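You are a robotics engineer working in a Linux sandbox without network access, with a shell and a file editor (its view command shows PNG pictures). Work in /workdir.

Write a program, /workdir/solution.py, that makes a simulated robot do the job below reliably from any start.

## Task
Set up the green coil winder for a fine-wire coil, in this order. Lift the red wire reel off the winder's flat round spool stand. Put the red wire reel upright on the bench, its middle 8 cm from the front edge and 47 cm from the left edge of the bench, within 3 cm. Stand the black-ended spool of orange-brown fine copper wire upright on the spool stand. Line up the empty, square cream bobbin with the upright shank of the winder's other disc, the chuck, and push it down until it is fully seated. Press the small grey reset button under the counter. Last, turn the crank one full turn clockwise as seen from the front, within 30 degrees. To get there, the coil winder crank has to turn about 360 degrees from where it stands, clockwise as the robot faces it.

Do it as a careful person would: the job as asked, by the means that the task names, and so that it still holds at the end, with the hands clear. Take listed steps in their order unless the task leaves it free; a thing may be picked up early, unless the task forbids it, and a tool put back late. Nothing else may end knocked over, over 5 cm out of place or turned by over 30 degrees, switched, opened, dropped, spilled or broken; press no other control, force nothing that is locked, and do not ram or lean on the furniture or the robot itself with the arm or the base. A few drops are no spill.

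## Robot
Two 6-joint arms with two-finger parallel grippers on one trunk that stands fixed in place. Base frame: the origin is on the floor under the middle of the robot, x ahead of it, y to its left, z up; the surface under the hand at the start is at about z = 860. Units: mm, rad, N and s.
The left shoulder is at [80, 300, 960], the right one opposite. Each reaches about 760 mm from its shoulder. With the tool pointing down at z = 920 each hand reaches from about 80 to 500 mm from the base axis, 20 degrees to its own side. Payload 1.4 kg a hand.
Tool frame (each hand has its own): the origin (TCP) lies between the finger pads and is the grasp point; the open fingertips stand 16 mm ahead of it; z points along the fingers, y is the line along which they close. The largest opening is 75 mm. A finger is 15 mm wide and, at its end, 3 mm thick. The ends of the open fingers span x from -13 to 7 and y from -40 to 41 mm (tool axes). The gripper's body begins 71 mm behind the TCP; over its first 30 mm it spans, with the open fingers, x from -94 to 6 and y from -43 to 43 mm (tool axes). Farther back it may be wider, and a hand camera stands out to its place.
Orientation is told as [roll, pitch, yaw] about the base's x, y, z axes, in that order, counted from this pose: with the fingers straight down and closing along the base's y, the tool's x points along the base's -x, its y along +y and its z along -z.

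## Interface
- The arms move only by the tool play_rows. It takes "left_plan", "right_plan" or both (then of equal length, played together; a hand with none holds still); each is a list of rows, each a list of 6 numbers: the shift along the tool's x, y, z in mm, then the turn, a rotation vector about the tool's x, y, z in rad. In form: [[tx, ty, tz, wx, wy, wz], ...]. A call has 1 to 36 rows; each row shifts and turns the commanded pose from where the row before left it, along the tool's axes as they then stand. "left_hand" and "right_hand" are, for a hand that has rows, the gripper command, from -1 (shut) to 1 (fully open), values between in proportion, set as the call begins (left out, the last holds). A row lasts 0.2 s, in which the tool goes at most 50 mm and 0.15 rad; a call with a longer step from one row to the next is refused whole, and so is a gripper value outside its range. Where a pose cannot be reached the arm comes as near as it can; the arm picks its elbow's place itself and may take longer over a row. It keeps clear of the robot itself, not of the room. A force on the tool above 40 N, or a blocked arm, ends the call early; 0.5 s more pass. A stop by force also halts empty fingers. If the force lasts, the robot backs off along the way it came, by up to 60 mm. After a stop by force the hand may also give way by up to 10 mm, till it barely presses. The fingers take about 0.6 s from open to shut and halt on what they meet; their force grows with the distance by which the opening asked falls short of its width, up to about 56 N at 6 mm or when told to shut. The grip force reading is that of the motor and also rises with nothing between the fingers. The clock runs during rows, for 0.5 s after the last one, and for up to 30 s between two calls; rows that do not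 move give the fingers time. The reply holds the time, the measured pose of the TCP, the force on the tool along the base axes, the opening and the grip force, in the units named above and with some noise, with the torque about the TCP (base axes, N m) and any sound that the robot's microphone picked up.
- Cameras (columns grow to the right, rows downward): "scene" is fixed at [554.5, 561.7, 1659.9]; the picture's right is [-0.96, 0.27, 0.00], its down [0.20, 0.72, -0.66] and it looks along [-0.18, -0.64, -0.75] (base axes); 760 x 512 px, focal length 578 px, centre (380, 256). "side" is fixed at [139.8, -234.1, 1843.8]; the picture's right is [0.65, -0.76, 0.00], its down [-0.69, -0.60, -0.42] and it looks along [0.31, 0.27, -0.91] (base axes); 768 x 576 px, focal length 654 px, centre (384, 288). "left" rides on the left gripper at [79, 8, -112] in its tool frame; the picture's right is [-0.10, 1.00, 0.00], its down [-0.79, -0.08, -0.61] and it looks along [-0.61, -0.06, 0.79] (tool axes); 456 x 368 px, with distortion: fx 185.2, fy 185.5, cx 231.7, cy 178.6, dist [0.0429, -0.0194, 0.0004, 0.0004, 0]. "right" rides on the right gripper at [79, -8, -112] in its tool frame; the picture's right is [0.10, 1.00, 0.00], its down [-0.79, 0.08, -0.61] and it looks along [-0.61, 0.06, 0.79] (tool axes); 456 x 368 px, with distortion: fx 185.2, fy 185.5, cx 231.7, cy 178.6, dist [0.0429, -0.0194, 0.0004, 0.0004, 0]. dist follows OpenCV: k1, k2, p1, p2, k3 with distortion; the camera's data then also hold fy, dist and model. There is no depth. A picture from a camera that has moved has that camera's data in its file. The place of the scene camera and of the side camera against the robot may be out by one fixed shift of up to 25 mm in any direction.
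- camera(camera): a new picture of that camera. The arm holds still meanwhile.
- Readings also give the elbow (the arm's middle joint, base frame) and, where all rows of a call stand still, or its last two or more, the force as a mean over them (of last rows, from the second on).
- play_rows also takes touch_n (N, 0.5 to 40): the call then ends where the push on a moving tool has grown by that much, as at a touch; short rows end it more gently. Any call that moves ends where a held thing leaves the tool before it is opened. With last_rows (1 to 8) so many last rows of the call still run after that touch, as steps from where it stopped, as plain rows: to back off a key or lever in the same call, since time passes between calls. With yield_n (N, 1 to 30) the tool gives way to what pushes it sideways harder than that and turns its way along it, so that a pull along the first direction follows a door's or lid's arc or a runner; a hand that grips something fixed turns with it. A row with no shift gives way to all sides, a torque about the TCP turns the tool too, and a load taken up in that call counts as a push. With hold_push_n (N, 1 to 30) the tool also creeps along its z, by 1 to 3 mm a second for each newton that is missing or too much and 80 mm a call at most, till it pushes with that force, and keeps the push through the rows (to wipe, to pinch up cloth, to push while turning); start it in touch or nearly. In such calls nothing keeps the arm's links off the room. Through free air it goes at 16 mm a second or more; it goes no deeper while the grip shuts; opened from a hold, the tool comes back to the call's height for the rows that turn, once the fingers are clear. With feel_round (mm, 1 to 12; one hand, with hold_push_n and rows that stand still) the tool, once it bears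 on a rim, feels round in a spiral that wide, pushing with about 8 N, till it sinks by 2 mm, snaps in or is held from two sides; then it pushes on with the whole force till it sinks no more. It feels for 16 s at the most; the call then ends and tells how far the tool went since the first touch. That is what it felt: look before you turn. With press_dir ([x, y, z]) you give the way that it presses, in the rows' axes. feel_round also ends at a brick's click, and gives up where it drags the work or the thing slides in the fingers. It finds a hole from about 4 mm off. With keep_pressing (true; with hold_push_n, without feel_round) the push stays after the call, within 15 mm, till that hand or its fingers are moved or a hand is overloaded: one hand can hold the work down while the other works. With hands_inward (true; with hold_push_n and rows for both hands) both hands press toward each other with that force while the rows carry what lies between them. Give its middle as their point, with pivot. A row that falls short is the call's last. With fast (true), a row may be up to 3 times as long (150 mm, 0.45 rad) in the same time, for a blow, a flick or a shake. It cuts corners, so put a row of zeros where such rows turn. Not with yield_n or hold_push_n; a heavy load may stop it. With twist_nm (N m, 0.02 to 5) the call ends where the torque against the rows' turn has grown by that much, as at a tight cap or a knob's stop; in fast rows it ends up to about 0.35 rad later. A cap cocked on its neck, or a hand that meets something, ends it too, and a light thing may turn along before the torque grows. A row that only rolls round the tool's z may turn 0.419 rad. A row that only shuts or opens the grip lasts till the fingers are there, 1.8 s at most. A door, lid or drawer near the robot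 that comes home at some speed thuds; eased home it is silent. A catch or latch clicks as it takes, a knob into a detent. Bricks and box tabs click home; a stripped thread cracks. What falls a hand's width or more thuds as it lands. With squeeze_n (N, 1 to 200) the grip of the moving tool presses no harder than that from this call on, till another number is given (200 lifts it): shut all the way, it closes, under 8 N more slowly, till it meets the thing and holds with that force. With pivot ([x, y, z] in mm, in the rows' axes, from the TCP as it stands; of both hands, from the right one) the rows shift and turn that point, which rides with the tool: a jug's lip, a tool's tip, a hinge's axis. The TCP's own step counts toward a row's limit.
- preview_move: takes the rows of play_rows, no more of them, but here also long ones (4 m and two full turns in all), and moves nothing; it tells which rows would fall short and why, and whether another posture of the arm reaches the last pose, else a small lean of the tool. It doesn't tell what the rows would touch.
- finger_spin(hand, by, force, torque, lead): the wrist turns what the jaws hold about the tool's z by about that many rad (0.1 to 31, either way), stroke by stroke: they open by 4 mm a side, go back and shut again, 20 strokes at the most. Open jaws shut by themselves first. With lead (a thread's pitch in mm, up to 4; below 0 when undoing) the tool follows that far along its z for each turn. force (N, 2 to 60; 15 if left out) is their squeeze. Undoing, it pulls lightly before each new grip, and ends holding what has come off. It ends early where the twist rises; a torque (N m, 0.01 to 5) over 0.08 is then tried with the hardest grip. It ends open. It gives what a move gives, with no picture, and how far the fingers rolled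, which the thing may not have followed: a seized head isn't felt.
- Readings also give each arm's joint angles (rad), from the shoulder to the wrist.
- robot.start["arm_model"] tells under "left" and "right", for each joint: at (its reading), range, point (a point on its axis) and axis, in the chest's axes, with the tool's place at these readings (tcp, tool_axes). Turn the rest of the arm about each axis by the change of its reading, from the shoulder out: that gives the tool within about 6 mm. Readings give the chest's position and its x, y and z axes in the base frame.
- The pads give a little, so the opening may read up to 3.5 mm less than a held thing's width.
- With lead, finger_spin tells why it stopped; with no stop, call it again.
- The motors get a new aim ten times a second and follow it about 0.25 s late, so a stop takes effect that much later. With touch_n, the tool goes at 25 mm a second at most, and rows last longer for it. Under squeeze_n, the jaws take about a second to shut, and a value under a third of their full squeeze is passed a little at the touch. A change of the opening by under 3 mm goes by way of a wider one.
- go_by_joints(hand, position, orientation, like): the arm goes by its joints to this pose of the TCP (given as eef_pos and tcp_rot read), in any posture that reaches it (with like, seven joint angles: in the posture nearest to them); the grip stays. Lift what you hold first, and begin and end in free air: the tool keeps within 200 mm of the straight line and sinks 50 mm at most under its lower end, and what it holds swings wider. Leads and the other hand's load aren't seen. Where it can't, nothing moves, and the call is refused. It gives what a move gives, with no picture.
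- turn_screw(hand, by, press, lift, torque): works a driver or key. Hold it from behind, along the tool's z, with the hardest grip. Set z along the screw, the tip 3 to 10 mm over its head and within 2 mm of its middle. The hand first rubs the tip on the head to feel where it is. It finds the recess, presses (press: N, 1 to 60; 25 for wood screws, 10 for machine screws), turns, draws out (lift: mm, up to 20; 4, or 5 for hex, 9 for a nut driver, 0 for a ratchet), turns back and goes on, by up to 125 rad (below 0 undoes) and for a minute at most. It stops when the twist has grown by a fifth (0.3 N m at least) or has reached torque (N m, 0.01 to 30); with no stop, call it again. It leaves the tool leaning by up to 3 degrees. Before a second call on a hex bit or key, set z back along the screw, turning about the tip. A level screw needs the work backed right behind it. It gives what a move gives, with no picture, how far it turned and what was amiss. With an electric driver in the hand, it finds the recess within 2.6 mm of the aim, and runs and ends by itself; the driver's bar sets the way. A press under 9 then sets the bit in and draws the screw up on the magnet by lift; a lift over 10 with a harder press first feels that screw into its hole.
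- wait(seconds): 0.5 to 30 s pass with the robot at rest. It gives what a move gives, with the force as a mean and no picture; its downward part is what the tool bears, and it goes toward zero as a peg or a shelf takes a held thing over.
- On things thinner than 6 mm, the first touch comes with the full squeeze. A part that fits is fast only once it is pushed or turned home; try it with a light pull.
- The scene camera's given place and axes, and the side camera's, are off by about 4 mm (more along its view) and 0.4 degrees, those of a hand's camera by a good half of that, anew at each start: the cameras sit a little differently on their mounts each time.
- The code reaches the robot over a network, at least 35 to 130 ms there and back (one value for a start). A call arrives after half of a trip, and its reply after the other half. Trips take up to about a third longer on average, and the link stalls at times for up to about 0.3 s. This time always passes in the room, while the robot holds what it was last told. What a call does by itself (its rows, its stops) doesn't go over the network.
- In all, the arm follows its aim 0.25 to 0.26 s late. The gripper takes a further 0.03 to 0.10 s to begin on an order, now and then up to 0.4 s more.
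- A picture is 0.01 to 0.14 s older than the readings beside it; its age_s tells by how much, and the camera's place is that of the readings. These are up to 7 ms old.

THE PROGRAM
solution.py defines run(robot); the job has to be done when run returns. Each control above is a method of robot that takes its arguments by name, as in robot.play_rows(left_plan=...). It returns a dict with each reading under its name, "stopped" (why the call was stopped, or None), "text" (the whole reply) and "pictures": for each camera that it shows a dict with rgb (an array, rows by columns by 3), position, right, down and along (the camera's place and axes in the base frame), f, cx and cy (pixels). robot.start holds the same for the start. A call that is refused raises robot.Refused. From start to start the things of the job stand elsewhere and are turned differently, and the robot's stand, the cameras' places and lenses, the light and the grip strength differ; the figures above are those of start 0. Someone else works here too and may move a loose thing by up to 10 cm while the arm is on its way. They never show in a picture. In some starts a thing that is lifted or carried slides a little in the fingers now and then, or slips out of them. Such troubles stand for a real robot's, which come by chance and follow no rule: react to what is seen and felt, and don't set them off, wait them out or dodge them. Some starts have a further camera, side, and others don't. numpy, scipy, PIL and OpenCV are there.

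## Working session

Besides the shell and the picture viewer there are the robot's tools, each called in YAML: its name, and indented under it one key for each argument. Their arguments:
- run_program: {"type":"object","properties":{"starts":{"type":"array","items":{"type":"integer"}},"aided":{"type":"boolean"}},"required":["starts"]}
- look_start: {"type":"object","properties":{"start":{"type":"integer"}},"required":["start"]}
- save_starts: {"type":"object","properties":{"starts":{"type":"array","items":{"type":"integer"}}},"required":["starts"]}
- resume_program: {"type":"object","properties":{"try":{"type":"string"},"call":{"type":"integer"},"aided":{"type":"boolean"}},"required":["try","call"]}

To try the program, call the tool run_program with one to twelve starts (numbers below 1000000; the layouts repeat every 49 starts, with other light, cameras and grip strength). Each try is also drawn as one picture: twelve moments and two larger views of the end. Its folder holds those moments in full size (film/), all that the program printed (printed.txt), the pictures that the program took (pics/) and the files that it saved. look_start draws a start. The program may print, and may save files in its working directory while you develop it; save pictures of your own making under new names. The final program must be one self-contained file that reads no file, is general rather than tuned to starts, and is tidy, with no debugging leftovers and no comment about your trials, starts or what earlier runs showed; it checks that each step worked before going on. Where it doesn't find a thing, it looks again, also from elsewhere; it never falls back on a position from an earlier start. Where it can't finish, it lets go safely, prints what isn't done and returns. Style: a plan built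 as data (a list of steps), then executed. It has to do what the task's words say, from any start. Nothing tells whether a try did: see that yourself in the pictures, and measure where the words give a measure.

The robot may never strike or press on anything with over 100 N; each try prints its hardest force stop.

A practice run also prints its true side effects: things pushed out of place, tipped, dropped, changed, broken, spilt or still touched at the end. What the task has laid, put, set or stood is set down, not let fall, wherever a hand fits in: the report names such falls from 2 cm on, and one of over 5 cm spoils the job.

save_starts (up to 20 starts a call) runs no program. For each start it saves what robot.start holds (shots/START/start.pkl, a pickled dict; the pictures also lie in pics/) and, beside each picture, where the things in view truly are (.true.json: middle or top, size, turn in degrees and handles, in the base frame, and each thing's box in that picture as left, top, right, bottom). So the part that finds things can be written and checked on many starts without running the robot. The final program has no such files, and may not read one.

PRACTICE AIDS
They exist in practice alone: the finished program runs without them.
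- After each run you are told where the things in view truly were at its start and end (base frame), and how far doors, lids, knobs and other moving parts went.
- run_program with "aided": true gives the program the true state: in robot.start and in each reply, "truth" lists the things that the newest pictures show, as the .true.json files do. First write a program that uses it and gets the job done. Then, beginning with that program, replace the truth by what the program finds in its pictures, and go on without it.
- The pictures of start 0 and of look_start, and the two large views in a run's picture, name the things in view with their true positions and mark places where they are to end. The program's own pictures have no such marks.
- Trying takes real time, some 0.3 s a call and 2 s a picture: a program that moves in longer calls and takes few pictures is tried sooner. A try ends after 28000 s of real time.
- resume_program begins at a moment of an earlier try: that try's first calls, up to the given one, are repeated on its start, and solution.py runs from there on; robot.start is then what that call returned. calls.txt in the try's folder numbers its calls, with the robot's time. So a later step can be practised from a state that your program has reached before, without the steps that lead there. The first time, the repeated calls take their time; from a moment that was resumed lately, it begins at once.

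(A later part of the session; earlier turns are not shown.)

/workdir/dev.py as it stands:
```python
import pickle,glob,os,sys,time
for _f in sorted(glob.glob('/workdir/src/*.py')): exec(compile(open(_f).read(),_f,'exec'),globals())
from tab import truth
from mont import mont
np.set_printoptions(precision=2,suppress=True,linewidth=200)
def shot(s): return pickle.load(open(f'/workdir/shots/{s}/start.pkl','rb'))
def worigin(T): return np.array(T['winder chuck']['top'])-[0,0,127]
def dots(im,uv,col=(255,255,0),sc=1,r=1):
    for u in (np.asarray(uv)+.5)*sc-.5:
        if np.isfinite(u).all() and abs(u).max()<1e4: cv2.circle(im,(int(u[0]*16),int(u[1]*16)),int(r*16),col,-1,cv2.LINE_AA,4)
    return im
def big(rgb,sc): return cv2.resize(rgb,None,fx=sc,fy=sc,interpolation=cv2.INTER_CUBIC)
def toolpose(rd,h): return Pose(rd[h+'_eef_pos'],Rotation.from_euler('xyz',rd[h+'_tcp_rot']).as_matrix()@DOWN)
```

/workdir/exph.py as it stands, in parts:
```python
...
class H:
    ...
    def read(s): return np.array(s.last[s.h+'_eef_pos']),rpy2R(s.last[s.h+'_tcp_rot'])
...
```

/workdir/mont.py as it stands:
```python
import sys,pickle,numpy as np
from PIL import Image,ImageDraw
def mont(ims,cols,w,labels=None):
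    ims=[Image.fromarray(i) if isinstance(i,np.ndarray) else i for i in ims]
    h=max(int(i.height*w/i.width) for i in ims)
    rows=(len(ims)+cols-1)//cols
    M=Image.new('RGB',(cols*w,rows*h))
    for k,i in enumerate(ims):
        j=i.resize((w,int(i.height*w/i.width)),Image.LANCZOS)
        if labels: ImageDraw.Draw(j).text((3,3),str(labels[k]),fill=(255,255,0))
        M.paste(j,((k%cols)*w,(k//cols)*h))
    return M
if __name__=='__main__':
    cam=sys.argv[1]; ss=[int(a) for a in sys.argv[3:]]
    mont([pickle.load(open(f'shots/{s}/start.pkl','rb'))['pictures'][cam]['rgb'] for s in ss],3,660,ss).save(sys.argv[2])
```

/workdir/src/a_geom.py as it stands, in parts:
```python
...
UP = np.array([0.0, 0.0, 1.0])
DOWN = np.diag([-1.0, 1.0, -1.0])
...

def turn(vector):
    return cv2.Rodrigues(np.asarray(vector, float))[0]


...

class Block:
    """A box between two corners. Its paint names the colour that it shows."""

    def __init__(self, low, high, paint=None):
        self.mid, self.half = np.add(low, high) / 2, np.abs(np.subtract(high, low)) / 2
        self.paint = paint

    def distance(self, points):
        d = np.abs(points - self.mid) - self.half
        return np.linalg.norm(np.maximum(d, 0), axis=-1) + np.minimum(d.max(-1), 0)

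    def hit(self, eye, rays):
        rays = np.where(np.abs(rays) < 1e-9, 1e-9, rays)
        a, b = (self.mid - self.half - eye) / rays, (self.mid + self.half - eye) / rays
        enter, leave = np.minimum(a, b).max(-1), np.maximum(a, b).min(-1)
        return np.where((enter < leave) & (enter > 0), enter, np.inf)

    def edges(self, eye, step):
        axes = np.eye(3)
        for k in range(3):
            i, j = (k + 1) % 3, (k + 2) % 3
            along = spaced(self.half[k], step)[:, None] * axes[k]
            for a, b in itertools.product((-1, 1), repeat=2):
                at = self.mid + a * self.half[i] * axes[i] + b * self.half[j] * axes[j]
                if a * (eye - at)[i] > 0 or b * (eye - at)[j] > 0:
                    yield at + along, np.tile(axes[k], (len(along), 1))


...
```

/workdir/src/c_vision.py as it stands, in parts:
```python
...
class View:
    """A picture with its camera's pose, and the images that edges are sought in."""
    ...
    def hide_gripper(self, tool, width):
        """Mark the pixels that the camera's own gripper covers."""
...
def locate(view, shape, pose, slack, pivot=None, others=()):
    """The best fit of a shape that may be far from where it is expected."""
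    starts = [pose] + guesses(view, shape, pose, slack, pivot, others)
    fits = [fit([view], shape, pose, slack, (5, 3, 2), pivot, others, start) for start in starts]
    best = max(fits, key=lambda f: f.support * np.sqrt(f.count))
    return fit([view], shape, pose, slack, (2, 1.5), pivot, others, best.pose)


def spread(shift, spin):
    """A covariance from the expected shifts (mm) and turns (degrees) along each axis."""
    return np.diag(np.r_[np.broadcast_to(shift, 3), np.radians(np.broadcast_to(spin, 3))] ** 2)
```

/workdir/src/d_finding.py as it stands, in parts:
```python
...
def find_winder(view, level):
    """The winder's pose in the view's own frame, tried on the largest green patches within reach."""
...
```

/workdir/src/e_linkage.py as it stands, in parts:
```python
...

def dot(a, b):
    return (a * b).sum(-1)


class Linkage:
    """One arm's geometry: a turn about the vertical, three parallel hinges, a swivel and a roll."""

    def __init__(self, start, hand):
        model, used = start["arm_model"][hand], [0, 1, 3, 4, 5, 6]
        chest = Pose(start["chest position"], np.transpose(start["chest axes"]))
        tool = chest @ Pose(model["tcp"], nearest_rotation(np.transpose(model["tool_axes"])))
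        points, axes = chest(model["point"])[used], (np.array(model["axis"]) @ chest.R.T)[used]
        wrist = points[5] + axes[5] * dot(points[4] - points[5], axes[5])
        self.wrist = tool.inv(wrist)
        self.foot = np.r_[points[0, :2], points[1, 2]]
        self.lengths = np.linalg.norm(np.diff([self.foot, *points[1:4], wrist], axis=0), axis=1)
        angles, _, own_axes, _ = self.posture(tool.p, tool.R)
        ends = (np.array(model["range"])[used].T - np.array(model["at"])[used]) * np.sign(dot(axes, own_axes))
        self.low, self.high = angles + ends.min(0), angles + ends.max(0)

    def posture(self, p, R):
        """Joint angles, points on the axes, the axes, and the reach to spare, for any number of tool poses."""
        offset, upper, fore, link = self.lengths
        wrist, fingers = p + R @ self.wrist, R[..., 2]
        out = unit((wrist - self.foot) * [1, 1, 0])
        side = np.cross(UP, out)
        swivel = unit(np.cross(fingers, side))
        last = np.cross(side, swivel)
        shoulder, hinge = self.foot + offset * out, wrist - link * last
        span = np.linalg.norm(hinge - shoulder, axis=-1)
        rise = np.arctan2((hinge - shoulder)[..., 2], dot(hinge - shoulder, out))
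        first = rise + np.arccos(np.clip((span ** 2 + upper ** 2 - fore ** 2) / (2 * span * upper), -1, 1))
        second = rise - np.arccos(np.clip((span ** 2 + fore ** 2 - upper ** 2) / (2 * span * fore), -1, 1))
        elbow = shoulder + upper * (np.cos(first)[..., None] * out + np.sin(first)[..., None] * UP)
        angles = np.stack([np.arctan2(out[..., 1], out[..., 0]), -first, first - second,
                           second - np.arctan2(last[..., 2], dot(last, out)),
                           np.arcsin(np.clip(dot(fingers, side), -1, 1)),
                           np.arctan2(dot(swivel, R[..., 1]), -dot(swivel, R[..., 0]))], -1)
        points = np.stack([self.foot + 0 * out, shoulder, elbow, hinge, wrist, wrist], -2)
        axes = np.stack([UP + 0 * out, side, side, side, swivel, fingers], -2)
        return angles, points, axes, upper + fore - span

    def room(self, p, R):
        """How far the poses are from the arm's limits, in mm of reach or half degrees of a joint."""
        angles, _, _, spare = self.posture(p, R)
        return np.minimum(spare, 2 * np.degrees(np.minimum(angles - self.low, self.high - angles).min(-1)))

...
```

```bash
cd /workdir; python - <<'E'
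p='src/a_geom.py';s=open(p).read()
a=s.index('def turn(vector)');b=s.index('class Block')
s=s[:a]+'''def dot(a, b):
    return (a * b).sum(-1)


def times(matrix, vector):
    return (matrix @ np.asarray(vector, float)[..., None])[..., 0]


def turn(vector):
    return Rotation.from_rotvec(np.reshape(vector, (-1, 3))).as_matrix().reshape(np.shape(vector) + (3,))


def turn_of(matrix):
    return Rotation.from_matrix(matrix.reshape(-1, 3, 3)).as_rotvec().reshape(matrix.shape[:-1])


def nearest_rotation(matrix):
    u, _, v = np.linalg.svd(matrix)
    return u @ v


class Pose:
    """A place and a turn, or an array of them; poses chain with @ and carry points when called."""

    def __init__(self, p=(0, 0, 0), R=np.eye(3)):
        self.p = np.array(p, float)
        self.R = np.array(np.broadcast_to(R, self.p.shape + (3,)), float)

    def __matmul__(self, other):
        return Pose(self.p + times(self.R, other.p), self.R @ other.R)

    def __call__(self, points):
        origin = self.p if self.p.ndim == 1 else self.p[..., None, :]
        return np.asarray(points, float) @ self.R.swapaxes(-1, -2) + origin

    def __getitem__(self, index):
        return Pose(self.p[index], self.R[index])

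    @property
    def inv(self):
        back = self.R.swapaxes(-1, -2)
        return Pose(-times(back, self.p), back)

    def moved(self, shift, spin=(0, 0, 0)):
        """Shifted, and turned about its own origin, along the outer axes."""
        return Pose(self.p + shift, turn(spin) @ self.R)

    def nudged(self, move):
        return self.moved(move[..., :3], move[..., 3:])

    def gap(self, other):
        """The shift and turn that lead from this pose to the other."""
        return np.concatenate([other.p - self.p, turn_of(other.R @ self.R.swapaxes(-1, -2))], -1)

    @property
    def yaw(self):
        return np.degrees(np.arctan2(self.R[1, 0] - self.R[0, 1], self.R[0, 0] + self.R[1, 1]))

    @property
    def lean(self):
        return np.degrees(np.arccos(np.clip(self.R[2, 2], -1, 1)))


def standing(p, yaw=0.0):
    return Pose(p, turn(UP * np.radians(yaw)))


def aimed(p, heading, tilt, bank=0.0):
    """Tool poses: the fingers tilted forward from straight down, toward a heading (degrees)."""
    values = np.stack(np.broadcast_arrays(*np.moveaxis(p, -1, 0), heading, bank, -np.asarray(tilt)), -1)
    R = Rotation.from_euler("ZXY", values[..., 3:].reshape(-1, 3), degrees=True).as_matrix() @ DOWN
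    return Pose(values[..., :3], R.reshape(values.shape[:-1] + (3, 3)))


def aim_of(pose):
    """The place, heading, tilt and bank of a tool pose, as one vector."""
    heading, bank, pitch = Rotation.from_matrix(pose.R @ DOWN).as_euler("ZXY", degrees=True)
    return np.r_[pose.p, heading, -pitch, bank]


def posed(aims):
    return aimed(aims[..., :3], aims[..., 3], aims[..., 4], aims[..., 5])


'''+s[b:]
open(p,'w').write(s)
p='src/e_linkage.py';s=open(p).read()
s=s.replace('''def dot(a, b):
    return (a * b).sum(-1)


''','')
s=s.replace("self.posture(tool.p, tool.R)","self.posture(tool)").replace("def posture(self, p, R):","def posture(self, tool):")
s=s.replace("wrist, fingers = p + R @ self.wrist, R[..., 2]","wrist, fingers = tool.p + tool.R @ self.wrist, tool.R[..., 2]").replace("dot(swivel, R[..., 1]), -dot(swivel, R[..., 0])","dot(swivel, tool.R[..., 1]), -dot(swivel, tool.R[..., 0])")
a=s.index('    def room')
s=s[:a]+'''    def room(self, tool):
        """How far the poses are from the arm's limits, in mm of reach or half degrees of a joint."""
        angles, _, _, spare = self.posture(tool)
        return np.minimum(spare, 2 * np.degrees(np.minimum(angles - self.low, self.high - angles).min(-1)))

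    def state(self, tool):
        """The joint angles, the Jacobian and the torques of the arm's own weight (N m)."""
        angles, points, axes, _ = self.posture(tool)
        middles = (points[..., 1:, :] + np.concatenate([points[..., 2:, :], tool.p[..., None, :]], -2)) / 2
        weights = np.triu(np.tile([13, 10, 4, 3.5, 6.5], (6, 1)), -1) / 1000
        torques = dot(np.cross(UP, weights @ middles - weights.sum(1)[:, None] * points), axes)
        jacobian = np.concatenate([np.cross(axes, tool.p[..., None, :] - points), axes], -1).swapaxes(-1, -2)
        return angles, jacobian, torques


class Calibration:
    """A Kalman filter for the gap between the pose that an arm reads and the one that it has.

    Its state holds joint offsets, sag under weight, a shift of the base, a shift and turn of the
    tool, and a local rest that fades as the joints move on.
    """

    SIZES = np.r_[np.radians([1.5, 2.5, 3, 3, 2.5, 3.5]), np.radians([0.01, 0.1, 0.3, 0.4, 1.0, 0.1]),
                  [12] * 3, [3] * 3, np.radians([0.4] * 3), [1.3] * 3, np.radians([0.3] * 3)]
    LOCAL = np.arange(len(SIZES)) >= 21

    def __init__(self, link, reading):
        self.link, self.angles = link, link.state(reading)[0]
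        self.mean, self.covariance = np.zeros(len(self.SIZES)), np.eye(len(self.SIZES))
        self.learn(reading, np.linalg.inv(spread(14, 4)), np.zeros(6))

    def terms(self, reading):
        """How each part of the state moves the tool, and how much of each is left at this reading."""
        angles, jacobian, torques = self.link.state(reading)
        outer = np.broadcast_to(np.eye(6), jacobian.shape)
        own = np.zeros(jacobian.shape)
        own[..., :3, :3] = own[..., 3:, 3:] = reading.R
        effect = np.concatenate([jacobian, jacobian * torques[..., None, :], outer[..., :3], own, outer], -1)
        left = np.exp(-np.linalg.norm(angles - self.angles, axis=-1) / 1.2 - 0.03)
        return effect * self.SIZES, np.where(self.LOCAL, left[..., None], 1.0)

    def gap(self, reading):
        effect, left = self.terms(reading)
        return times(effect, left * self.mean)

    def doubt(self, reading):
        """The covariance of that gap."""
        effect, left = self.terms(reading)
        return effect @ (self.covariance * np.outer(left, left) + np.diag(1 - left ** 2)) @ effect.T

    def learn(self, reading, information, pull):
        """Take in a measurement of the gap's error, in information form."""
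        effect, left = self.terms(reading)
        prior = self.covariance * np.outer(left, left) + np.diag(1 - left ** 2)
        self.covariance = np.linalg.inv(np.linalg.inv(prior) + effect.T @ information @ effect)
        self.mean = left * self.mean + self.covariance @ effect.T @ pull
        self.angles = self.link.state(reading)[0]
'''
open(p,'w').write(s)
E
cat > t11.py <<'E'
from dev import *
F=pickle.load(open('fits.pkl','rb'))
def run(sizes=None):
  out=[]
  for s in(0,1,5,19):
    st=shot(s)
    for h in('left','right'):
        C=Calibration(Linkage(st,h),toolpose(st,h));e=[]
        for k in range(52):
            d=F[s,k]
            if d['h']!=h: continue
            T=Pose(*d['T']);tr=Pose(*d['true']).moved([8,-10,8])
            g=T.nudged(C.gap(T)).gap(tr);S=C.doubt(T)
            I=np.linalg.inv(np.linalg.inv(d['info'])*6+spread(.3,.05));C.learn(T,I,I@g)
            e.append([np.linalg.norm(g[:3]),np.degrees(np.linalg.norm(g[3:])),np.sqrt(np.trace(S[:3,:3])),np.degrees(np.sqrt(np.trace(S[3:,3:])))])
        out.append(e)
  return np.array(out)
e=run()
for k in(0,1,2,3,4,6,10,20): print(k,np.sqrt((e[:,k]**2).mean(0)),e[:,k,:2].max(0))
print(np.sqrt((e[:,5:]**2).mean((0,1))))
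E
python t11.py
```

```text
0 [15.4   3.73 22.12  4.35] [19.07  4.92]
1 [5.93 1.3  7.11 1.2 ] [11.26  2.28]
2 [3.41 0.72 4.96 0.84] [6.4  1.22]
3 [3.03 0.58 4.81 0.87] [5.68 1.  ]
4 [2.58 0.54 3.59 0.71] [3.46 0.79]
6 [2.26 0.48 3.1  0.62] [3.59 0.89]
10 [1.91 0.41 2.55 0.55] [3.3  0.69]
20 [2.15 0.41 2.29 0.51] [3.6  0.59]
[2.19 0.4  2.58 0.56]
```

```bash
cd /workdir
cat > src/f_arm.py <<'E'


class Trouble(Exception):
    """Something did not go as it should."""


class Arm:
    """An arm with its hand and camera, moved by the pose that its fingers truly have."""

    FRICTION = np.radians([0.14, 0.45, 0.45, 0.38, 0.3, 0.27])

    def __init__(self, robot, hand):
        self.robot, self.hand = robot, hand
        self.link = Linkage(robot.start, hand)
        self.take(robot.start)
        self.command, self.lead = self.reading, np.zeros(6)
        self.calibration = Calibration(self.link, self.reading)
        self.mount = self.reading.inv @ View(robot.start["pictures"][hand]).pose
        self.base, self.fingers, self.finger_fits = Pose(), Pose(), []
        self.held = self.grip = None

    def take(self, reply):
        turned = Rotation.from_euler("xyz", reply[f"{self.hand}_tcp_rot"]).as_matrix()
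        self.reading = Pose(reply[f"{self.hand}_eef_pos"], turned @ DOWN)
        self.width = reply[f"{self.hand}_width"]

    @property
    def pose(self):
        return self.base @ self.reading.nudged(self.calibration.gap(self.reading)) @ self.fingers

    def reading_for(self, pose):
        wanted = reading = self.base.inv @ pose @ self.fingers.inv
        for _ in range(2):
            reading = wanted.nudged(-self.calibration.gap(reading))
        return reading

    def room(self, pose):
        wanted = self.base.inv @ pose @ self.fingers.inv
        return self.link.room(wanted.nudged(-self.calibration.gap(wanted)))

    def doubt(self, pose):
        """How far the fingers may be from a pose that they are sent to (mm)."""
        return np.sqrt(np.trace(self.calibration.doubt(self.reading_for(pose))[:3, :3]))

    def play(self, commands, **options):
        """Send the arm through these commanded poses, a row each."""
        rows = []
        for command in commands:
            move = self.command.gap(command)
            count = int(max(np.linalg.norm(move[:3]) / 48, np.linalg.norm(move[3:]) / 0.145)) + 1
            for _ in range(count):
                rows.append((move.reshape(2, 3) @ self.command.R / count).ravel().tolist())
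                self.command = self.command.nudged(move / count)
        for first in range(0, len(rows), 36):
            reply = self.robot.play_rows(**{f"{self.hand}_plan": rows[first:first + 36]}, **options)
            self.take(reply)
            if reply["stopped"]:
                self.command, self.lead = self.reading, np.zeros(6)
                raise Trouble(f"the {self.hand} arm was stopped: {reply['stopped']}")

    def follow(self, path, **options):
        """Move along an array of poses, each joint led by as much as its friction holds it back."""
        aims = self.reading_for(path)
        angles, jacobians, _ = self.link.state(aims)
        commands = []
        for k, step in enumerate(np.diff(np.r_[[self.link.state(self.reading)[0]], angles], axis=0)):
            self.lead = np.clip(self.lead + 6 * step, -self.FRICTION, self.FRICTION)
            commands.append(aims[k].nudged(jacobians[k] @ self.lead))
        self.play(commands + commands[-1:], **options)

    def slide(self, goal, step=10, start=None, **options):
        """Move in a straight line, by so many mm a row."""
        start = start or self.pose
        move = start.gap(goal)
        count = int(max(np.linalg.norm(move[:3]), 250 * np.linalg.norm(move[3:])) / step) + 1
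        self.follow(start.nudged(np.linspace(0, 1, count + 1)[1:, None] * move), **options)

    def settle(self, goal, within=1.0, tries=3):
        """In free air, take out what is left of the way to a pose."""
        for _ in range(tries):
            miss = self.pose.gap(goal)
            if max(np.linalg.norm(miss[:3]), 90 * np.linalg.norm(miss[3:])) < within:
                break
            self.command = self.reading.nudged(self.link.state(self.reading)[1] @ self.lead)
            self.slide(goal)

    def open_to(self, width, **options):
        self.play([self.command], **{f"{self.hand}_hand": 2 * width / 75 - 1}, **options)

    def look(self, others=()):
        """A view from the hand's camera. Where it shows the winder, the arm learns where it is."""
        view = View(self.robot.camera(camera=self.hand)["pictures"][self.hand])
        self.reading, view.pose = view.pose @ self.mount.inv, self.mount
        if self.width > 73.5 and len(self.finger_fits) < 5:
            self.finger_fits.append(locate(view, OPEN_FINGERS, Pose(), spread(2.5, 0.2), self.mount.p))
            best = sorted(self.finger_fits, key=lambda f: -f.support)[:3]
            self.fingers = Pose(np.median([f.pose.p for f in best], axis=0))
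        view.hide_gripper(self.fingers, self.width)
        view.pose = self.pose @ self.fingers.inv @ self.mount
        if self.held:
            others = [*others, (self.held.shape, self.pose @ self.grip)]
        outer = np.kron(np.eye(2), self.base.R)
        slack = outer @ self.calibration.doubt(self.reading) @ outer.T * 2 + spread(1, 0.2)
        tool = self.pose @ self.fingers.inv
        found = locate(view, WINDER, Pose(), slack, tool.p, others)
        view.aligned = found.support > 0.3 and found.count > 50
        if view.aligned:
            pull = (found.information + np.linalg.inv(slack)) @ tool.gap(found.pose.inv @ tool)
            blunt = outer.T @ np.linalg.inv(5 * np.eye(6) + found.information @ spread(0.3, 0.05))
            self.calibration.learn(self.reading, blunt @ found.information @ outer, blunt @ pull)
            view.pose = self.pose @ self.fingers.inv @ self.mount
        return view
E
cat > build.py <<'E'
import glob,sys
s=''.join(open(f).read() for f in sorted(glob.glob('/workdir/src/*.py')))
for f in sys.argv[1:]: s+='\n\n'+open(f).read()
open('/workdir/solution.py','w').write(s); compile(s,'solution.py','exec'); print(len(s.splitlines()),'lines')
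E
cat > e3.py <<'E'
import pickle,time
np.set_printoptions(precision=1,suppress=True,linewidth=200)
LOGF=open('log.txt','w')
def log(*a): print(*a,file=LOGF,flush=True)
class Spy:
    def __init__(s,r): s.r=r;s.start=r.start;s.Refused=r.Refused;s.last=None
    def __getattr__(s,n):
        def f(**k):
            x=getattr(s.r,n)(**k)
            if n!='camera': s.last=x
            return x
        return f
def run(robot):
    robot=Spy(robot)
    v=View(robot.start['pictures']['scene']);W=find_winder(v,860).pose;W=standing(W.p,W.yaw)
    A=Arm(robot,'left');A.base=W.inv
    def show(tag,goal):
        g=goal.gap(A.pose);l=robot.last;log(tag,'t',l['time_s'],'miss',g[:3],np.degrees(g[3:]),'F',l['left_ft_force'],'doubt %.1f'%A.doubt(goal),'w',A.width)
    A.slide(A.pose.moved(UP*100),25)
    g=aimed([-250,200,220],-30,35);A.slide(g,30);show('park',g)
    v=A.look();show('look %s %s'%(v.aligned,A.fingers.p),g)
    g=aimed([-130,60,200],-10,55);A.slide(g,30);show('go',g)
    v=A.look();show('look %s %s'%(v.aligned,A.fingers.p),g)
    rng=np.random.default_rng(1)
    for k in range(8):
        g=g.moved(rng.normal(size=3)*[15,15,8]);A.slide(g,8);show('slide',g)
        for j in range(2): A.settle(g,.5,1);show('  settle',g)
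        if k%3==0:
            A.take(robot.wait(seconds=5));show('  wait',g)
            v=A.look();show('  look %s %s'%(v.aligned,A.fingers.p),g)
    A.open_to(0);show('shut',g)
    g=aimed([-160,-30,150],-10,50);A.slide(g,20);A.look();g=aimed([-160,-30,35],-10,50);A.slide(g,15);A.settle(g);A.look();A.settle(g);show('low',g)
    prev=g
    for z in range(30,-26,-5):
        g=aimed([-160,-30,z],-10,50);A.slide(g,3,prev);prev=g;show('press %d'%z,g)
        if z in(-5,-25): A.look();show('  look',g)
E
python build.py e3.py
```

```text
792 lines
```

run_program:
  starts: [0]
  aided: true

```text
start 0: the program ran to its end; ended at 81 s after 57 calls; force stops 0; side effects: none; picture: runs/006_start0/film.png
truly, at the start (base frame, mm): insulated wire reel middle [579.0, -107.0, 1001.0], turned 52.0 degrees; fine copper wire spool middle [438.0, 88.0, 885.0], turned 95.0 degrees; winder spool stand top [610.0, -105.0, 984.0], turned -90.0 degrees; coil bobbin middle [586.0, 211.0, 882.0], turned -95.0 degrees; winder chuck top [590.0, 30.0, 987.0], turned -90.0 degrees; coil winder reset button middle [507.0, 35.0, 898.0], slid to -0.0 (shut 0.0, open 3.0); coil winder crank middle [475.0, -90.0, 899.0], turned to -0.0 degrees (shut 0.0, open 360.0); new field coil middle [532.0, -420.0, 876.0], turned -90.0 degrees; winding bench left drawer middle [584.0, -250.0, 743.0], slid to 0.0 (shut 0.0, open 386.0); varnish tin middle [692.0, -420.0, 890.0], turned -90.0 degrees; varnish brush middle [632.0, -530.0, 867.0], turned -170.0 degrees; coil winder spindle middle [590.0, 30.0, 986.0], turned to 0.0 degrees (shut 0.0, open 360.0)
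truly, at the end (base frame, mm): insulated wire reel middle [579.0, -107.0, 1001.0], turned 52.0 degrees; fine copper wire spool middle [438.0, 88.0, 885.0], turned 95.0 degrees; winder spool stand top [610.0, -105.0, 984.0], turned -90.0 degrees; coil bobbin middle [586.0, 211.0, 882.0], turned -95.0 degrees; winder chuck top [590.0, 30.0, 987.0], turned -90.0 degrees; coil winder reset button middle [507.0, 35.0, 898.0], slid to -0.0 (shut 0.0, open 3.0); coil winder crank middle [475.0, -90.0, 899.0], turned to -0.0 degrees (shut 0.0, open 360.0); new field coil middle [532.0, -420.0, 876.0], turned -90.0 degrees; coil winder spindle middle [590.0, 30.0, 986.0], turned to 0.0 degrees (shut 0.0, open 360.0); winding bench left drawer middle [584.0, -250.0, 743.0], slid to 0.0 (shut 0.0, open 386.0); varnish tin middle [692.0, -420.0, 890.0], turned -90.0 degrees; varnish brush middle [632.0, -530.0, 867.0], turned -170.0 degrees
truly, parts that move: coil winder reset button slides from 0 (shut) to 3 (open) mm: -0 at the start, -0 to -0 on the way, -0 at the end; coil winder crank turns from 0 (shut) to 360 (open) degrees: -0 at the start, -0 to -0 on the way, -0 at the end; winding bench left drawer slides from 0 (shut) to 386 (open) mm: 0 at the start, 0 to 0 on the way, 0 at the end; coil winder spindle turns from 0 (shut) to 360 (open) degrees: 0 at the start, 0 to 0 on the way, 0 at the end
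```

```bash
cd /workdir; cat runs/006_start0/log.txt; cat runs/006_start0/printed.txt | tail; tail -3 runs/006_start0/calls.txt | cut -c1-400
```

```text
park t 5.5 miss [-1.1  0.8 -1.4] [-0.1  0.1  0. ] F [2.2, 0.6, 2.5] doubt 20.6 w 74.8
look True [-0.9  1.4  0.1] t 5.5 miss [-2.6  7.3  3.7] [ 3.6  0.8 -2. ] F [2.2, 0.6, 2.5] doubt 6.0 w 74.8
go t 8.8 miss [1.  1.4 3.3] [ 0.  -0.1 -0.2] F [-3.7, 2.5, -2.1] doubt 9.5 w 74.8
look True [-0.9  1.3 -0. ] t 8.8 miss [ 4.3 -0.   5.6] [ 1.5  0.6 -0.6] F [-3.7, 2.5, -2.1] doubt 1.8 w 74.8
slide t 10.9 miss [ 0.4 -0.3 -1.6] [ 0.3  0.5 -0.4] F [5.1, -4.8, 2.7] doubt 1.8 w 74.8
  settle t 11.9 miss [-0.2 -0.1  0.5] [-0.2 -0.2  0.1] F [3.0, -1.7, 1.6] doubt 1.8 w 74.8
  settle t 12.9 miss [-0.2 -0.1 -0.4] [-0.1 -0.  -0.1] F [-2.4, 1.0, -2.5] doubt 1.8 w 74.8
  wait t 18.5 miss [-0.  -0.2 -0.1] [-0.1 -0.1  0.1] F [-1.8, 1.5, -2.8] doubt 1.8 w 74.8
  look True [-0.9  1.3 -0.2] t 18.5 miss [-1.4 -1.2  0.3] [-0.1  0.  -0. ] F [-1.8, 1.5, -2.8] doubt 1.2 w 74.8
slide t 20.9 miss [ 0.  -0.6 -0.5] [-0.2 -0.2  0.1] F [3.1, -2.6, 0.9] doubt 1.7 w 74.8
  settle t 21.9 miss [-0.5 -0.  -1.8] [-0.   0.3  0.1] F [-0.7, 0.2, -1.9] doubt 1.7 w 74.8
  settle t 22.9 miss [-0.4  0.4 -1.3] [ 0.5  0.  -0.2] F [-1.1, 0.1, -3.2] doubt 1.7 w 74.8
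slide t 24.1 miss [1.8 0.1 0.8] [ 0.3 -0.2  0.1] F [1.4, -2.5, 0.7] doubt 1.9 w 74.8
  settle t 25.1 miss [-0.4 -0.2  1.5] [-0.3 -0.2 -0.2] F [3.0, -0.9, 1.4] doubt 1.9 w 74.8
  settle t 26.1 miss [-2.9  0.8 -1.8] [0.3 0.3 0.1] F [-0.4, 0.0, 1.9] doubt 1.9 w 74.8
slide t 27.3 miss [-1.2  0.4 -0.6] [-0.   0.1 -0. ] F [-0.9, -0.3, -0.8] doubt 1.8 w 74.8
  settle t 28.3 miss [ 0.1  0.6 -0.3] [-0.   0.1  0.1] F [-3.4, 0.5, -2.4] doubt 1.8 w 74.8
  settle t 29.4 miss [ 0.9 -0.9  0.6] [-0.  -0.1 -0.5] F [-1.8, 1.6, -0.9] doubt 1.8 w 74.8
  wait t 34.9 miss [ 1.1 -0.9  1. ] [-0.  -0.1 -0.5] F [-1.2, 0.5, -1.1] doubt 1.8 w 74.8
  look True [-0.9  1.3 -0.2] t 34.9 miss [-0.1 -1.4  1.1] [ 0.  -0.1 -0.4] F [-1.2, 0.5, -1.1] doubt 1.3 w 74.8
slide t 36.9 miss [0.4 0.5 1.2] [ 0.3 -0.1 -0.2] F [3.6, -1.2, 2.8] doubt 1.5 w 74.8
  settle t 37.9 miss [-1.4 -1.4  0. ] [-0.1 -0.1 -0.1] F [3.2, -1.6, 2.5] doubt 1.5 w 74.8
  settle t 38.9 miss [1.  0.2 0.3] [-0.3 -0.2  0. ] F [-3.7, 1.7, -2.3] doubt 1.5 w 74.8
slide t 40.3 miss [ 0.6  1.3 -0.8] [-0.3  0.2  0.3] F [-3.7, 1.6, -2.1] doubt 1.4 w 74.8
  settle t 41.3 miss [0.2 0.2 0.6] [ 0.1 -0.3 -0. ] F [-0.6, 0.8, -0.7] doubt 1.4 w 74.8
  settle t 42.3 miss [-0.   0.  -0.4] [-0.1  0.1  0.2] F [-2.7, 2.0, -2.0] doubt 1.4 w 74.8
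slide t 43.6 miss [-0.1 -1.2 -1.8] [-0.1  0.  -0.3] F [2.3, -1.9, 1.7] doubt 1.6 w 74.8
  settle t 44.6 miss [-0.4  1.7  2.3] [0.2 0.  0.4] F [-0.8, 0.8, -4.0] doubt 1.6 w 74.8
  settle t 45.6 miss [ 0.5 -1.3 -0.4] [-0.  -0.4 -0.2] F [1.5, -0.3, 1.7] doubt 1.6 w 74.8
  wait t 51.1 miss [ 0.4 -1.3 -0.7] [ 0.  -0.4 -0.2] F [0.8, -0.4, 1.1] doubt 1.6 w 74.8
  look True [-0.9  1.3 -0.1] t 51.1 miss [ 0.3 -0.2 -0.4] [ 0.1 -0.4  0. ] F [0.8, -0.4, 1.1] doubt 1.3 w 74.8
slide t 53.4 miss [-0.1 -1.9 -0.7] [-0.2 -0.1 -0.5] F [2.1, -2.2, 0.9] doubt 1.6 w 74.8
  settle t 54.4 miss [0.3 0.3 1.4] [-0.  -0.2  0.2] F [-0.5, 0.4, -2.8] doubt 1.6 w 74.8
  settle t 55.4 miss [-0.8  0.4 -0.2] [ 0.4  0.2 -0.3] F [-1.0, -0.1, 0.0] doubt 1.6 w 74.8
shut t 56.6 miss [-0.8  0.5 -0.3] [ 0.4  0.2 -0.2] F [-0.1, -1.4, 2.7] doubt 1.6 w 0.0
low t 65.8 miss [-0.2  0.7 -1.3] [ 0.2  0.4 -0.1] F [1.1, -1.7, 0.0] doubt 1.4 w 0.0
press 30 t 67.0 miss [-2.3  1.7 -1. ] [0.5 0.4 0.1] F [-1.1, 1.6, 0.9] doubt 1.5 w 0.0
press 25 t 68.2 miss [-1.5  1.4  0.2] [ 0.1  0.4 -0.3] F [-0.1, -0.8, 3.1] doubt 1.6 w 0.0
press 20 t 69.4 miss [-2.8  1.7 -0.4] [ 0.4  0.6 -0.2] F [0.4, 0.7, 2.2] doubt 1.7 w 0.0
press 15 t 70.6 miss [-1.5  1.4  1.5] [ 0.2  0.3 -0. ] F [0.3, 0.7, 2.0] doubt 1.7 w 0.0
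press 10 t 71.8 miss [-1.2  0.2  5.8] [ 0.   0.  -0.1] F [-2.4, 2.4, 4.0] doubt 1.8 w 0.0
press 5 t 73.0 miss [ 1.1 -0.5 10.4] [-0.5 -0.7  0.1] F [-2.1, 0.6, 6.7] doubt 1.9 w 0.0
press 0 t 74.2 miss [ 2.2 -1.7 14.9] [-0.8 -1.1  0.1] F [-3.6, 1.9, 8.1] doubt 2.0 w 0.0
press -5 t 75.4 miss [ 3.3 -2.8 19.4] [-1.3 -1.8  0.2] F [-3.7, 1.5, 9.2] doubt 2.1 w 0.0
  look t 75.4 miss [ 2.7 -2.7 21. ] [-1.2 -1.9  0.3] F [-3.7, 1.5, 9.2] doubt 1.6 w 0.0
press -10 t 77.2 miss [ 5.3 -5.6 24.9] [-2.  -2.9  0.1] F [-5.4, 1.8, 9.9] doubt 1.6 w 0.0
press -15 t 78.4 miss [ 6.1 -6.1 29.3] [-2.2 -3.2  0.2] F [-7.3, 5.4, 11.4] doubt 1.7 w 0.0
press -20 t 79.7 miss [ 8.1 -9.  33.9] [-2.8 -3.9  0.1] F [-7.5, 3.4, 12.0] doubt 1.8 w 0.0
press -25 t 80.9 miss [ 10.3 -11.1  38.5] [-3.3 -4.8  0.3] F [-8.2, 2.7, 13.9] doubt 1.9 w 0.0
  look t 80.9 miss [ 10.2 -10.8  40.5] [-3.4 -4.9  0.3] F [-8.2, 2.7, 13.9] doubt 1.7 w 0.0
55 79.7 s play_rows
56 80.9 s play_rows
57 81.0 s camera
```

```bash
cd /workdir; cat > hooks.py <<'E'
import pickle,time
np.set_printoptions(precision=1,suppress=True,linewidth=200)
LOGF=open('log.txt','w')
def log(*a): print(*a,file=LOGF,flush=True)
class Spy:
    def __init__(s,r): s.r=r;s.start=r.start;s.Refused=r.Refused;s.last=r.start
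    def __getattr__(s,n):
        def f(**k):
            x=getattr(s.r,n)(**k)
            if n!='camera': s.last=x
            return x
        return f
E
cat > e4.py <<'E'
def run(robot):
    robot=Spy(robot);D=[]
    v=View(robot.start['pictures']['scene']);W=find_winder(v,860).pose;W=standing(W.p,W.yaw)
    A=Arm(robot,'left');A.base=W.inv
    def rec(tag):
        l=robot.last;q,J,tau=A.link.state(A.reading);D.append((tag,A.link.state(A.command)[0],q,J,tau,np.r_[l['left_ft_force'],np.array(l['left_moment'])*1000]))
    A.slide(A.pose.moved(UP*100),25)
    g=aimed([-60,60,230],-10,60);A.slide(g,30)
    c=A.command;q,J,_=A.link.state(c)
    for amp,n in((1.6,8),(.8,6)):
      for u in np.r_[np.linspace(0,1,n//2+1)[1:],np.linspace(1,-1,n+1)[1:],np.linspace(-1,1,n+1)[1:],np.linspace(1,0,n//2+1)[1:]]:
        A.play([c.nudged(J@np.radians(amp*u*np.array([.5,1,-1,1,1,1])))]*2);rec('loop')
    pickle.dump(D,open('d.pkl','wb'))
E
python build.py hooks.py e4.py
```

```text
783 lines
```

run_program:
  starts: [1,5]
  aided: true

```text
start 1: the program ran to its end; ended at 48 s after 44 calls; force stops 0; side effects: none; picture: runs/007_start1/film.png
truly, at the start (base frame, mm): insulated wire reel middle [602.0, -47.0, 1001.0], turned -108.0 degrees; fine copper wire spool middle [438.0, 62.0, 885.0], turned 153.0 degrees; winder spool stand top [610.0, -55.0, 984.0], turned -90.0 degrees; coil bobbin middle [652.0, 213.0, 882.0], turned 87.0 degrees; winder chuck top [590.0, 80.0, 987.0], turned -90.0 degrees; coil winder reset button middle [507.0, 85.0, 898.0], slid to -0.0 (shut 0.0, open 3.0); coil winder crank middle [475.0, -40.0, 899.0], turned to -0.0 degrees (shut 0.0, open 360.0); new field coil middle [457.0, -370.0, 876.0], turned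 -90.0 degrees; varnish tin middle [617.0, -370.0, 890.0], turned -90.0 degrees; varnish brush middle [557.0, -480.0, 867.0], turned -170.0 degrees; winding bench left drawer middle [584.0, -200.0, 743.0], slid to 0.0 (shut 0.0, open 386.0); coil winder spindle middle [590.0, 80.0, 986.0], turned to 0.0 degrees (shut 0.0, open 360.0)
truly, at the end (base frame, mm): insulated wire reel middle [602.0, -47.0, 1001.0], turned -108.0 degrees; fine copper wire spool middle [438.0, 62.0, 885.0], turned 153.0 degrees; winder spool stand top [610.0, -55.0, 984.0], turned -90.0 degrees; coil bobbin middle [652.0, 213.0, 882.0], turned 87.0 degrees; winder chuck top [590.0, 80.0, 987.0], turned -90.0 degrees; coil winder reset button middle [507.0, 85.0, 898.0], slid to -0.0 (shut 0.0, open 3.0); coil winder crank middle [475.0, -40.0, 899.0], turned to -0.0 degrees (shut 0.0, open 360.0); new field coil middle [457.0, -370.0, 876.0], turned -90.0 degrees; coil winder spindle middle [590.0, 80.0, 986.0], turned to 0.0 degrees (shut 0.0, open 360.0); varnish tin middle [617.0, -370.0, 890.0], turned -90.0 degrees; varnish brush middle [557.0, -480.0, 867.0], turned -170.0 degrees; winding bench left drawer middle [584.0, -200.0, 743.0], slid to 0.0 (shut 0.0, open 386.0)
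truly, parts that move: coil winder reset button slides from 0 (shut) to 3 (open) mm: -0 at the start, -0 to -0 on the way, -0 at the end; coil winder crank turns from 0 (shut) to 360 (open) degrees: -0 at the start, -0 to -0 on the way, -0 at the end; winding bench left drawer slides from 0 (shut) to 386 (open) mm: 0 at the start, 0 to 0 on the way, 0 at the end; coil winder spindle turns from 0 (shut) to 360 (open) degrees: 0 at the start, 0 to 0 on the way, 0 at the end

start 5: the program ran to its end; ended at 49 s after 44 calls; force stops 0; side effects: none; picture: runs/007_start5/film.png
truly, at the start (base frame, mm): insulated wire reel middle [613.0, -11.0, 1001.0], turned -76.0 degrees; fine copper wire spool middle [455.0, 145.0, 885.0], turned -89.0 degrees; winder spool stand top [610.0, -5.0, 984.0], turned -90.0 degrees; coil bobbin middle [517.0, 298.0, 882.0], turned 158.0 degrees; winder chuck top [590.0, 130.0, 987.0], turned -90.0 degrees; coil winder reset button middle [507.0, 135.0, 898.0], slid to -0.0 (shut 0.0, open 3.0); coil winder crank middle [475.0, 10.0, 899.0], turned to -0.0 degrees (shut 0.0, open 360.0); new field coil middle [442.0, -320.0, 876.0], turned -90.0 degrees; varnish brush middle [542.0, -430.0, 867.0], turned -170.0 degrees; coil winder spindle middle [590.0, 130.0, 986.0], turned to 0.0 degrees (shut 0.0, open 360.0); varnish tin middle [602.0, -320.0, 890.0], turned -90.0 degrees; winding bench left drawer middle [584.0, -150.0, 743.0], slid to 0.0 (shut 0.0, open 386.0)
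truly, at the end (base frame, mm): insulated wire reel middle [613.0, -11.0, 1001.0], turned -76.0 degrees; fine copper wire spool middle [455.0, 145.0, 885.0], turned -89.0 degrees; winder spool stand top [610.0, -5.0, 984.0], turned -90.0 degrees; coil bobbin middle [517.0, 298.0, 882.0], turned 158.0 degrees; winder chuck top [590.0, 130.0, 987.0], turned -90.0 degrees; coil winder reset button middle [507.0, 135.0, 898.0], slid to -0.0 (shut 0.0, open 3.0); coil winder crank middle [475.0, 10.0, 899.0], turned to -0.0 degrees (shut 0.0, open 360.0); new field coil middle [442.0, -320.0, 876.0], turned -90.0 degrees; coil winder spindle middle [590.0, 130.0, 986.0], turned to 0.0 degrees (shut 0.0, open 360.0); varnish brush middle [542.0, -430.0, 867.0], turned -170.0 degrees; varnish tin middle [602.0, -320.0, 890.0], turned -90.0 degrees; winding bench left drawer middle [584.0, -150.0, 743.0], slid to 0.0 (shut 0.0, open 386.0)
truly, parts that move: coil winder reset button slides from 0 (shut) to 3 (open) mm: -0 at the start, -0 to -0 on the way, -0 at the end; coil winder crank turns from 0 (shut) to 360 (open) degrees: -0 at the start, -0 to -0 on the way, -0 at the end; coil winder spindle turns from 0 (shut) to 360 (open) degrees: 0 at the start, 0 to 0 on the way, 0 at the end; winding bench left drawer slides from 0 (shut) to 386 (open) mm: 0 at the start, 0 to 0 on the way, 0 at the end
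```

```bash
cd /workdir
python - <<'E'
from dev import *
import matplotlib; matplotlib.use('Agg'); import matplotlib.pyplot as plt
f,ax=plt.subplots(2,6,figsize=(18,6))
for i,s in enumerate((1,5)):
    D=pickle.load(open(f'runs/007_start{s}/d.pkl','rb'));c=np.degrees([d[1] for d in D]);q=np.degrees([d[2] for d in D]);T=np.array([d[3].T@d[5]/1000 for d in D])
    m=c.mean(0)
    for j in range(6):
        ax[i,j].plot(c[:24,j]-m[j],q[:24,j]-m[j],'.-');ax[i,j].plot(c[24:,j]-m[j],q[24:,j]-m[j],'.-');ax[i,j].grid()
    print([np.polyfit(np.radians(c-q)[:,j],T[:,j],1).round(2) for j in range(6)],D[0][4])
plt.tight_layout();plt.savefig('v/a.png',dpi=75)
E
```

```text
Traceback (most recent call last):
  File "<stdin>", line 2, in <module>
ModuleNotFoundError: No module named 'matplotlib'
```

View /workdir/v/a.png

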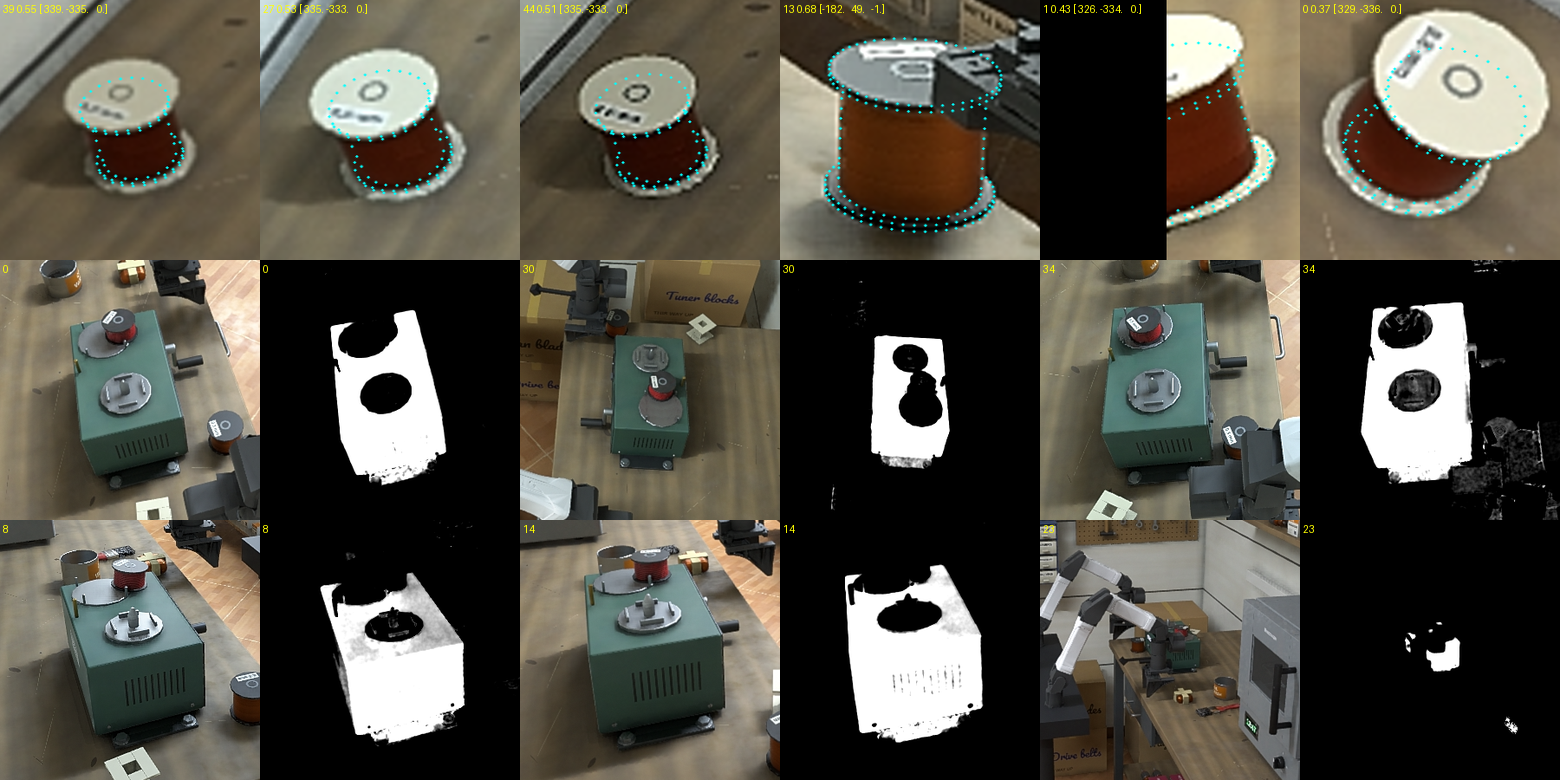

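```bash
cd /workdir; python - <<'E'
from dev import *
for i,s in enumerate((1,5)):
    D=pickle.load(open(f'runs/007_start{s}/d.pkl','rb'));c=np.degrees([d[1] for d in D]);q=np.degrees([d[2] for d in D]);T=np.array([d[3].T@d[5]/1000 for d in D])
    m=c[-1]
    for j in range(6):
        if i==0 or j in(1,3):
            print('c',j,' '.join('%4.0f'%x for x in 100*(c[:,j]-m[j]))[:210]);print('q',j,' '.join('%4.0f'%x for x in 100*(q[:,j]-m[j]))[:210])
    print([np.polyfit(np.radians(c-q)[:,j],T[:,j],1).round(2) for j in range(6)],D[0][4])
E
```

```text
c 0   20   40   59   79   59   40   20    0  -20  -40  -61  -81  -61  -40  -20    0   20   40   59   79   59   40   20   -0   13   27   40   27   13    0  -13  -27  -40  -27  -13   -0   13   27   40   27   13    0
q 0   33   30   44   52   39   40   13    6  -22  -36  -47  -69  -50  -56  -46  -23   -2   20   33   53   36   28   24    9   15   18   32   20    8    4   -8  -30  -45  -29  -14  -14   -8    3   16   10    1   -4
c 1   40   81  122  164  122   81   40    0  -40  -79 -118 -156 -118  -79  -40    0   40   81  122  164  122   81   40   -0   27   54   81   54   27    0  -27  -53  -79  -53  -27    0   27   54   81   54   27    0
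q 1   52   62   78   96  104  102   96   89   32   -6  -42 -110 -100  -99  -97  -57   -9    7   63  108  109  102   97   80   70   73   73   79   71   41   45   28  -10  -17  -18  -16  -18   -7   17   21   18   12
c 2  -40  -80 -120 -161 -120  -80  -40    0   40   80  120  159  120   80   40   -0  -40  -80 -120 -161 -120  -80  -40    0  -27  -53  -80  -53  -27   -0   27   53   80   53   27    0  -27  -53  -80  -53  -27    0
q 2  -31  -34  -72  -86  -99 -106  -95  -76    7   49   88  159  144  107  114   68   11    5  -39  -99 -108  -76  -60  -54  -17  -20  -15  -37  -29   12    5   19   71   73   73   51   55   19  -19  -35  -34  -29
c 3   40   78  116  153  116   78   40    0  -40  -82 -124 -167 -124  -82  -40    0   40   78  116  153  116   78   40    0   26   53   78   53   26    0  -27  -54  -82  -54  -27   -0   26   53   78   53   26    0
q 3   36   49   90  110  117  121  101   73   -7  -34  -88 -160 -116  -76  -88  -50  -10   -1   52   99   96   64   50   47   31   36   41   57   46    8   22   -5  -75  -60  -58  -24  -21   11   50   62   63   39
c 4   40   81  122  164  122   81   40   -0  -40  -79 -118 -156 -118  -79  -40   -0   40   81  122  164  122   81   40    0   27   54   81   54   27    0  -27  -53  -79  -53  -27    0   27   54   81   54   27    0
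q 4  -19   62   94  148  154   84   97   35   12  -32 -100 -136 -146  -76  -11    9   28   50   82  154  157  116   64   20   21   63   62   61   49   14    7   -4  -32  -48  -50  -16   27   40   66   65   58   26
c 5   40   80  119  159  119   80   40   -0  -40  -80 -121 -161 -121  -80  -40   -0   40   80  119  159  119   80   40   -0   27   53   80   53   27   -0  -27  -53  -80  -53  -27   -0   27   53   80   53   27    0
q 5   15   54   75  119  112  111   58   34    6  -42  -97 -114 -114 -109  -65  -46    3   42   92  138  131   97   81   29   36   37   83   59   32   28  -17  -20  -42  -39  -12  -12    2    6   31   25   29   17
[array([11.78,  0.01]), array([35.96,  0.26]), array([-135.86,   -0.17]), array([93.37,  0.08]), array([-5.52, -0.  ]), array([-1.78,  0.  ])] [ 0.    7.26  5.91  1.15 -0.04 -0.  ]
c 1   40   81  122  164  122   81   40    0  -40  -79 -118 -156 -118  -79  -40   -0   40   81  122  164  122   81   40   -0   27   54   81   54   27   -0  -27  -53  -79  -53  -27   -0   27   54   81   54   27    0
q 1   84   87   89  100   90   94   90   74   13    5  -40  -91  -94  -88  -86  -51  -18   34   70  111  114  103   95   91   86   78   86   93   82   55   47   24   -5   -3   -3   -1   -3    6   31   25   21   24
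c 3   40   78  116  153  116   78   40   -0  -40  -82 -124 -167 -124  -82  -40   -0   40   78  116  153  116   78   40   -0   26   53   78   53   26   -0  -27  -54  -82  -54  -27   -0   26   53   78   53   26    0
q 3   60   58  118  118  110  109   54   42  -28  -15  -75 -123 -133 -132  -89  -38   -9   27   46  121  116   83   61   69   47   48   45   62   50    8   12  -10  -23  -24  -27  -23    6   16   27   21   20   12
[array([-51.13,   0.01]), array([30.29,  0.21]), array([-131.19,   -0.21]), array([98.27, -0.06]), array([-15.54,  -0.01]), array([-7.88, -0.02])] [ 0.    6.48  5.92  1.16 -0.01 -0.  ]
```

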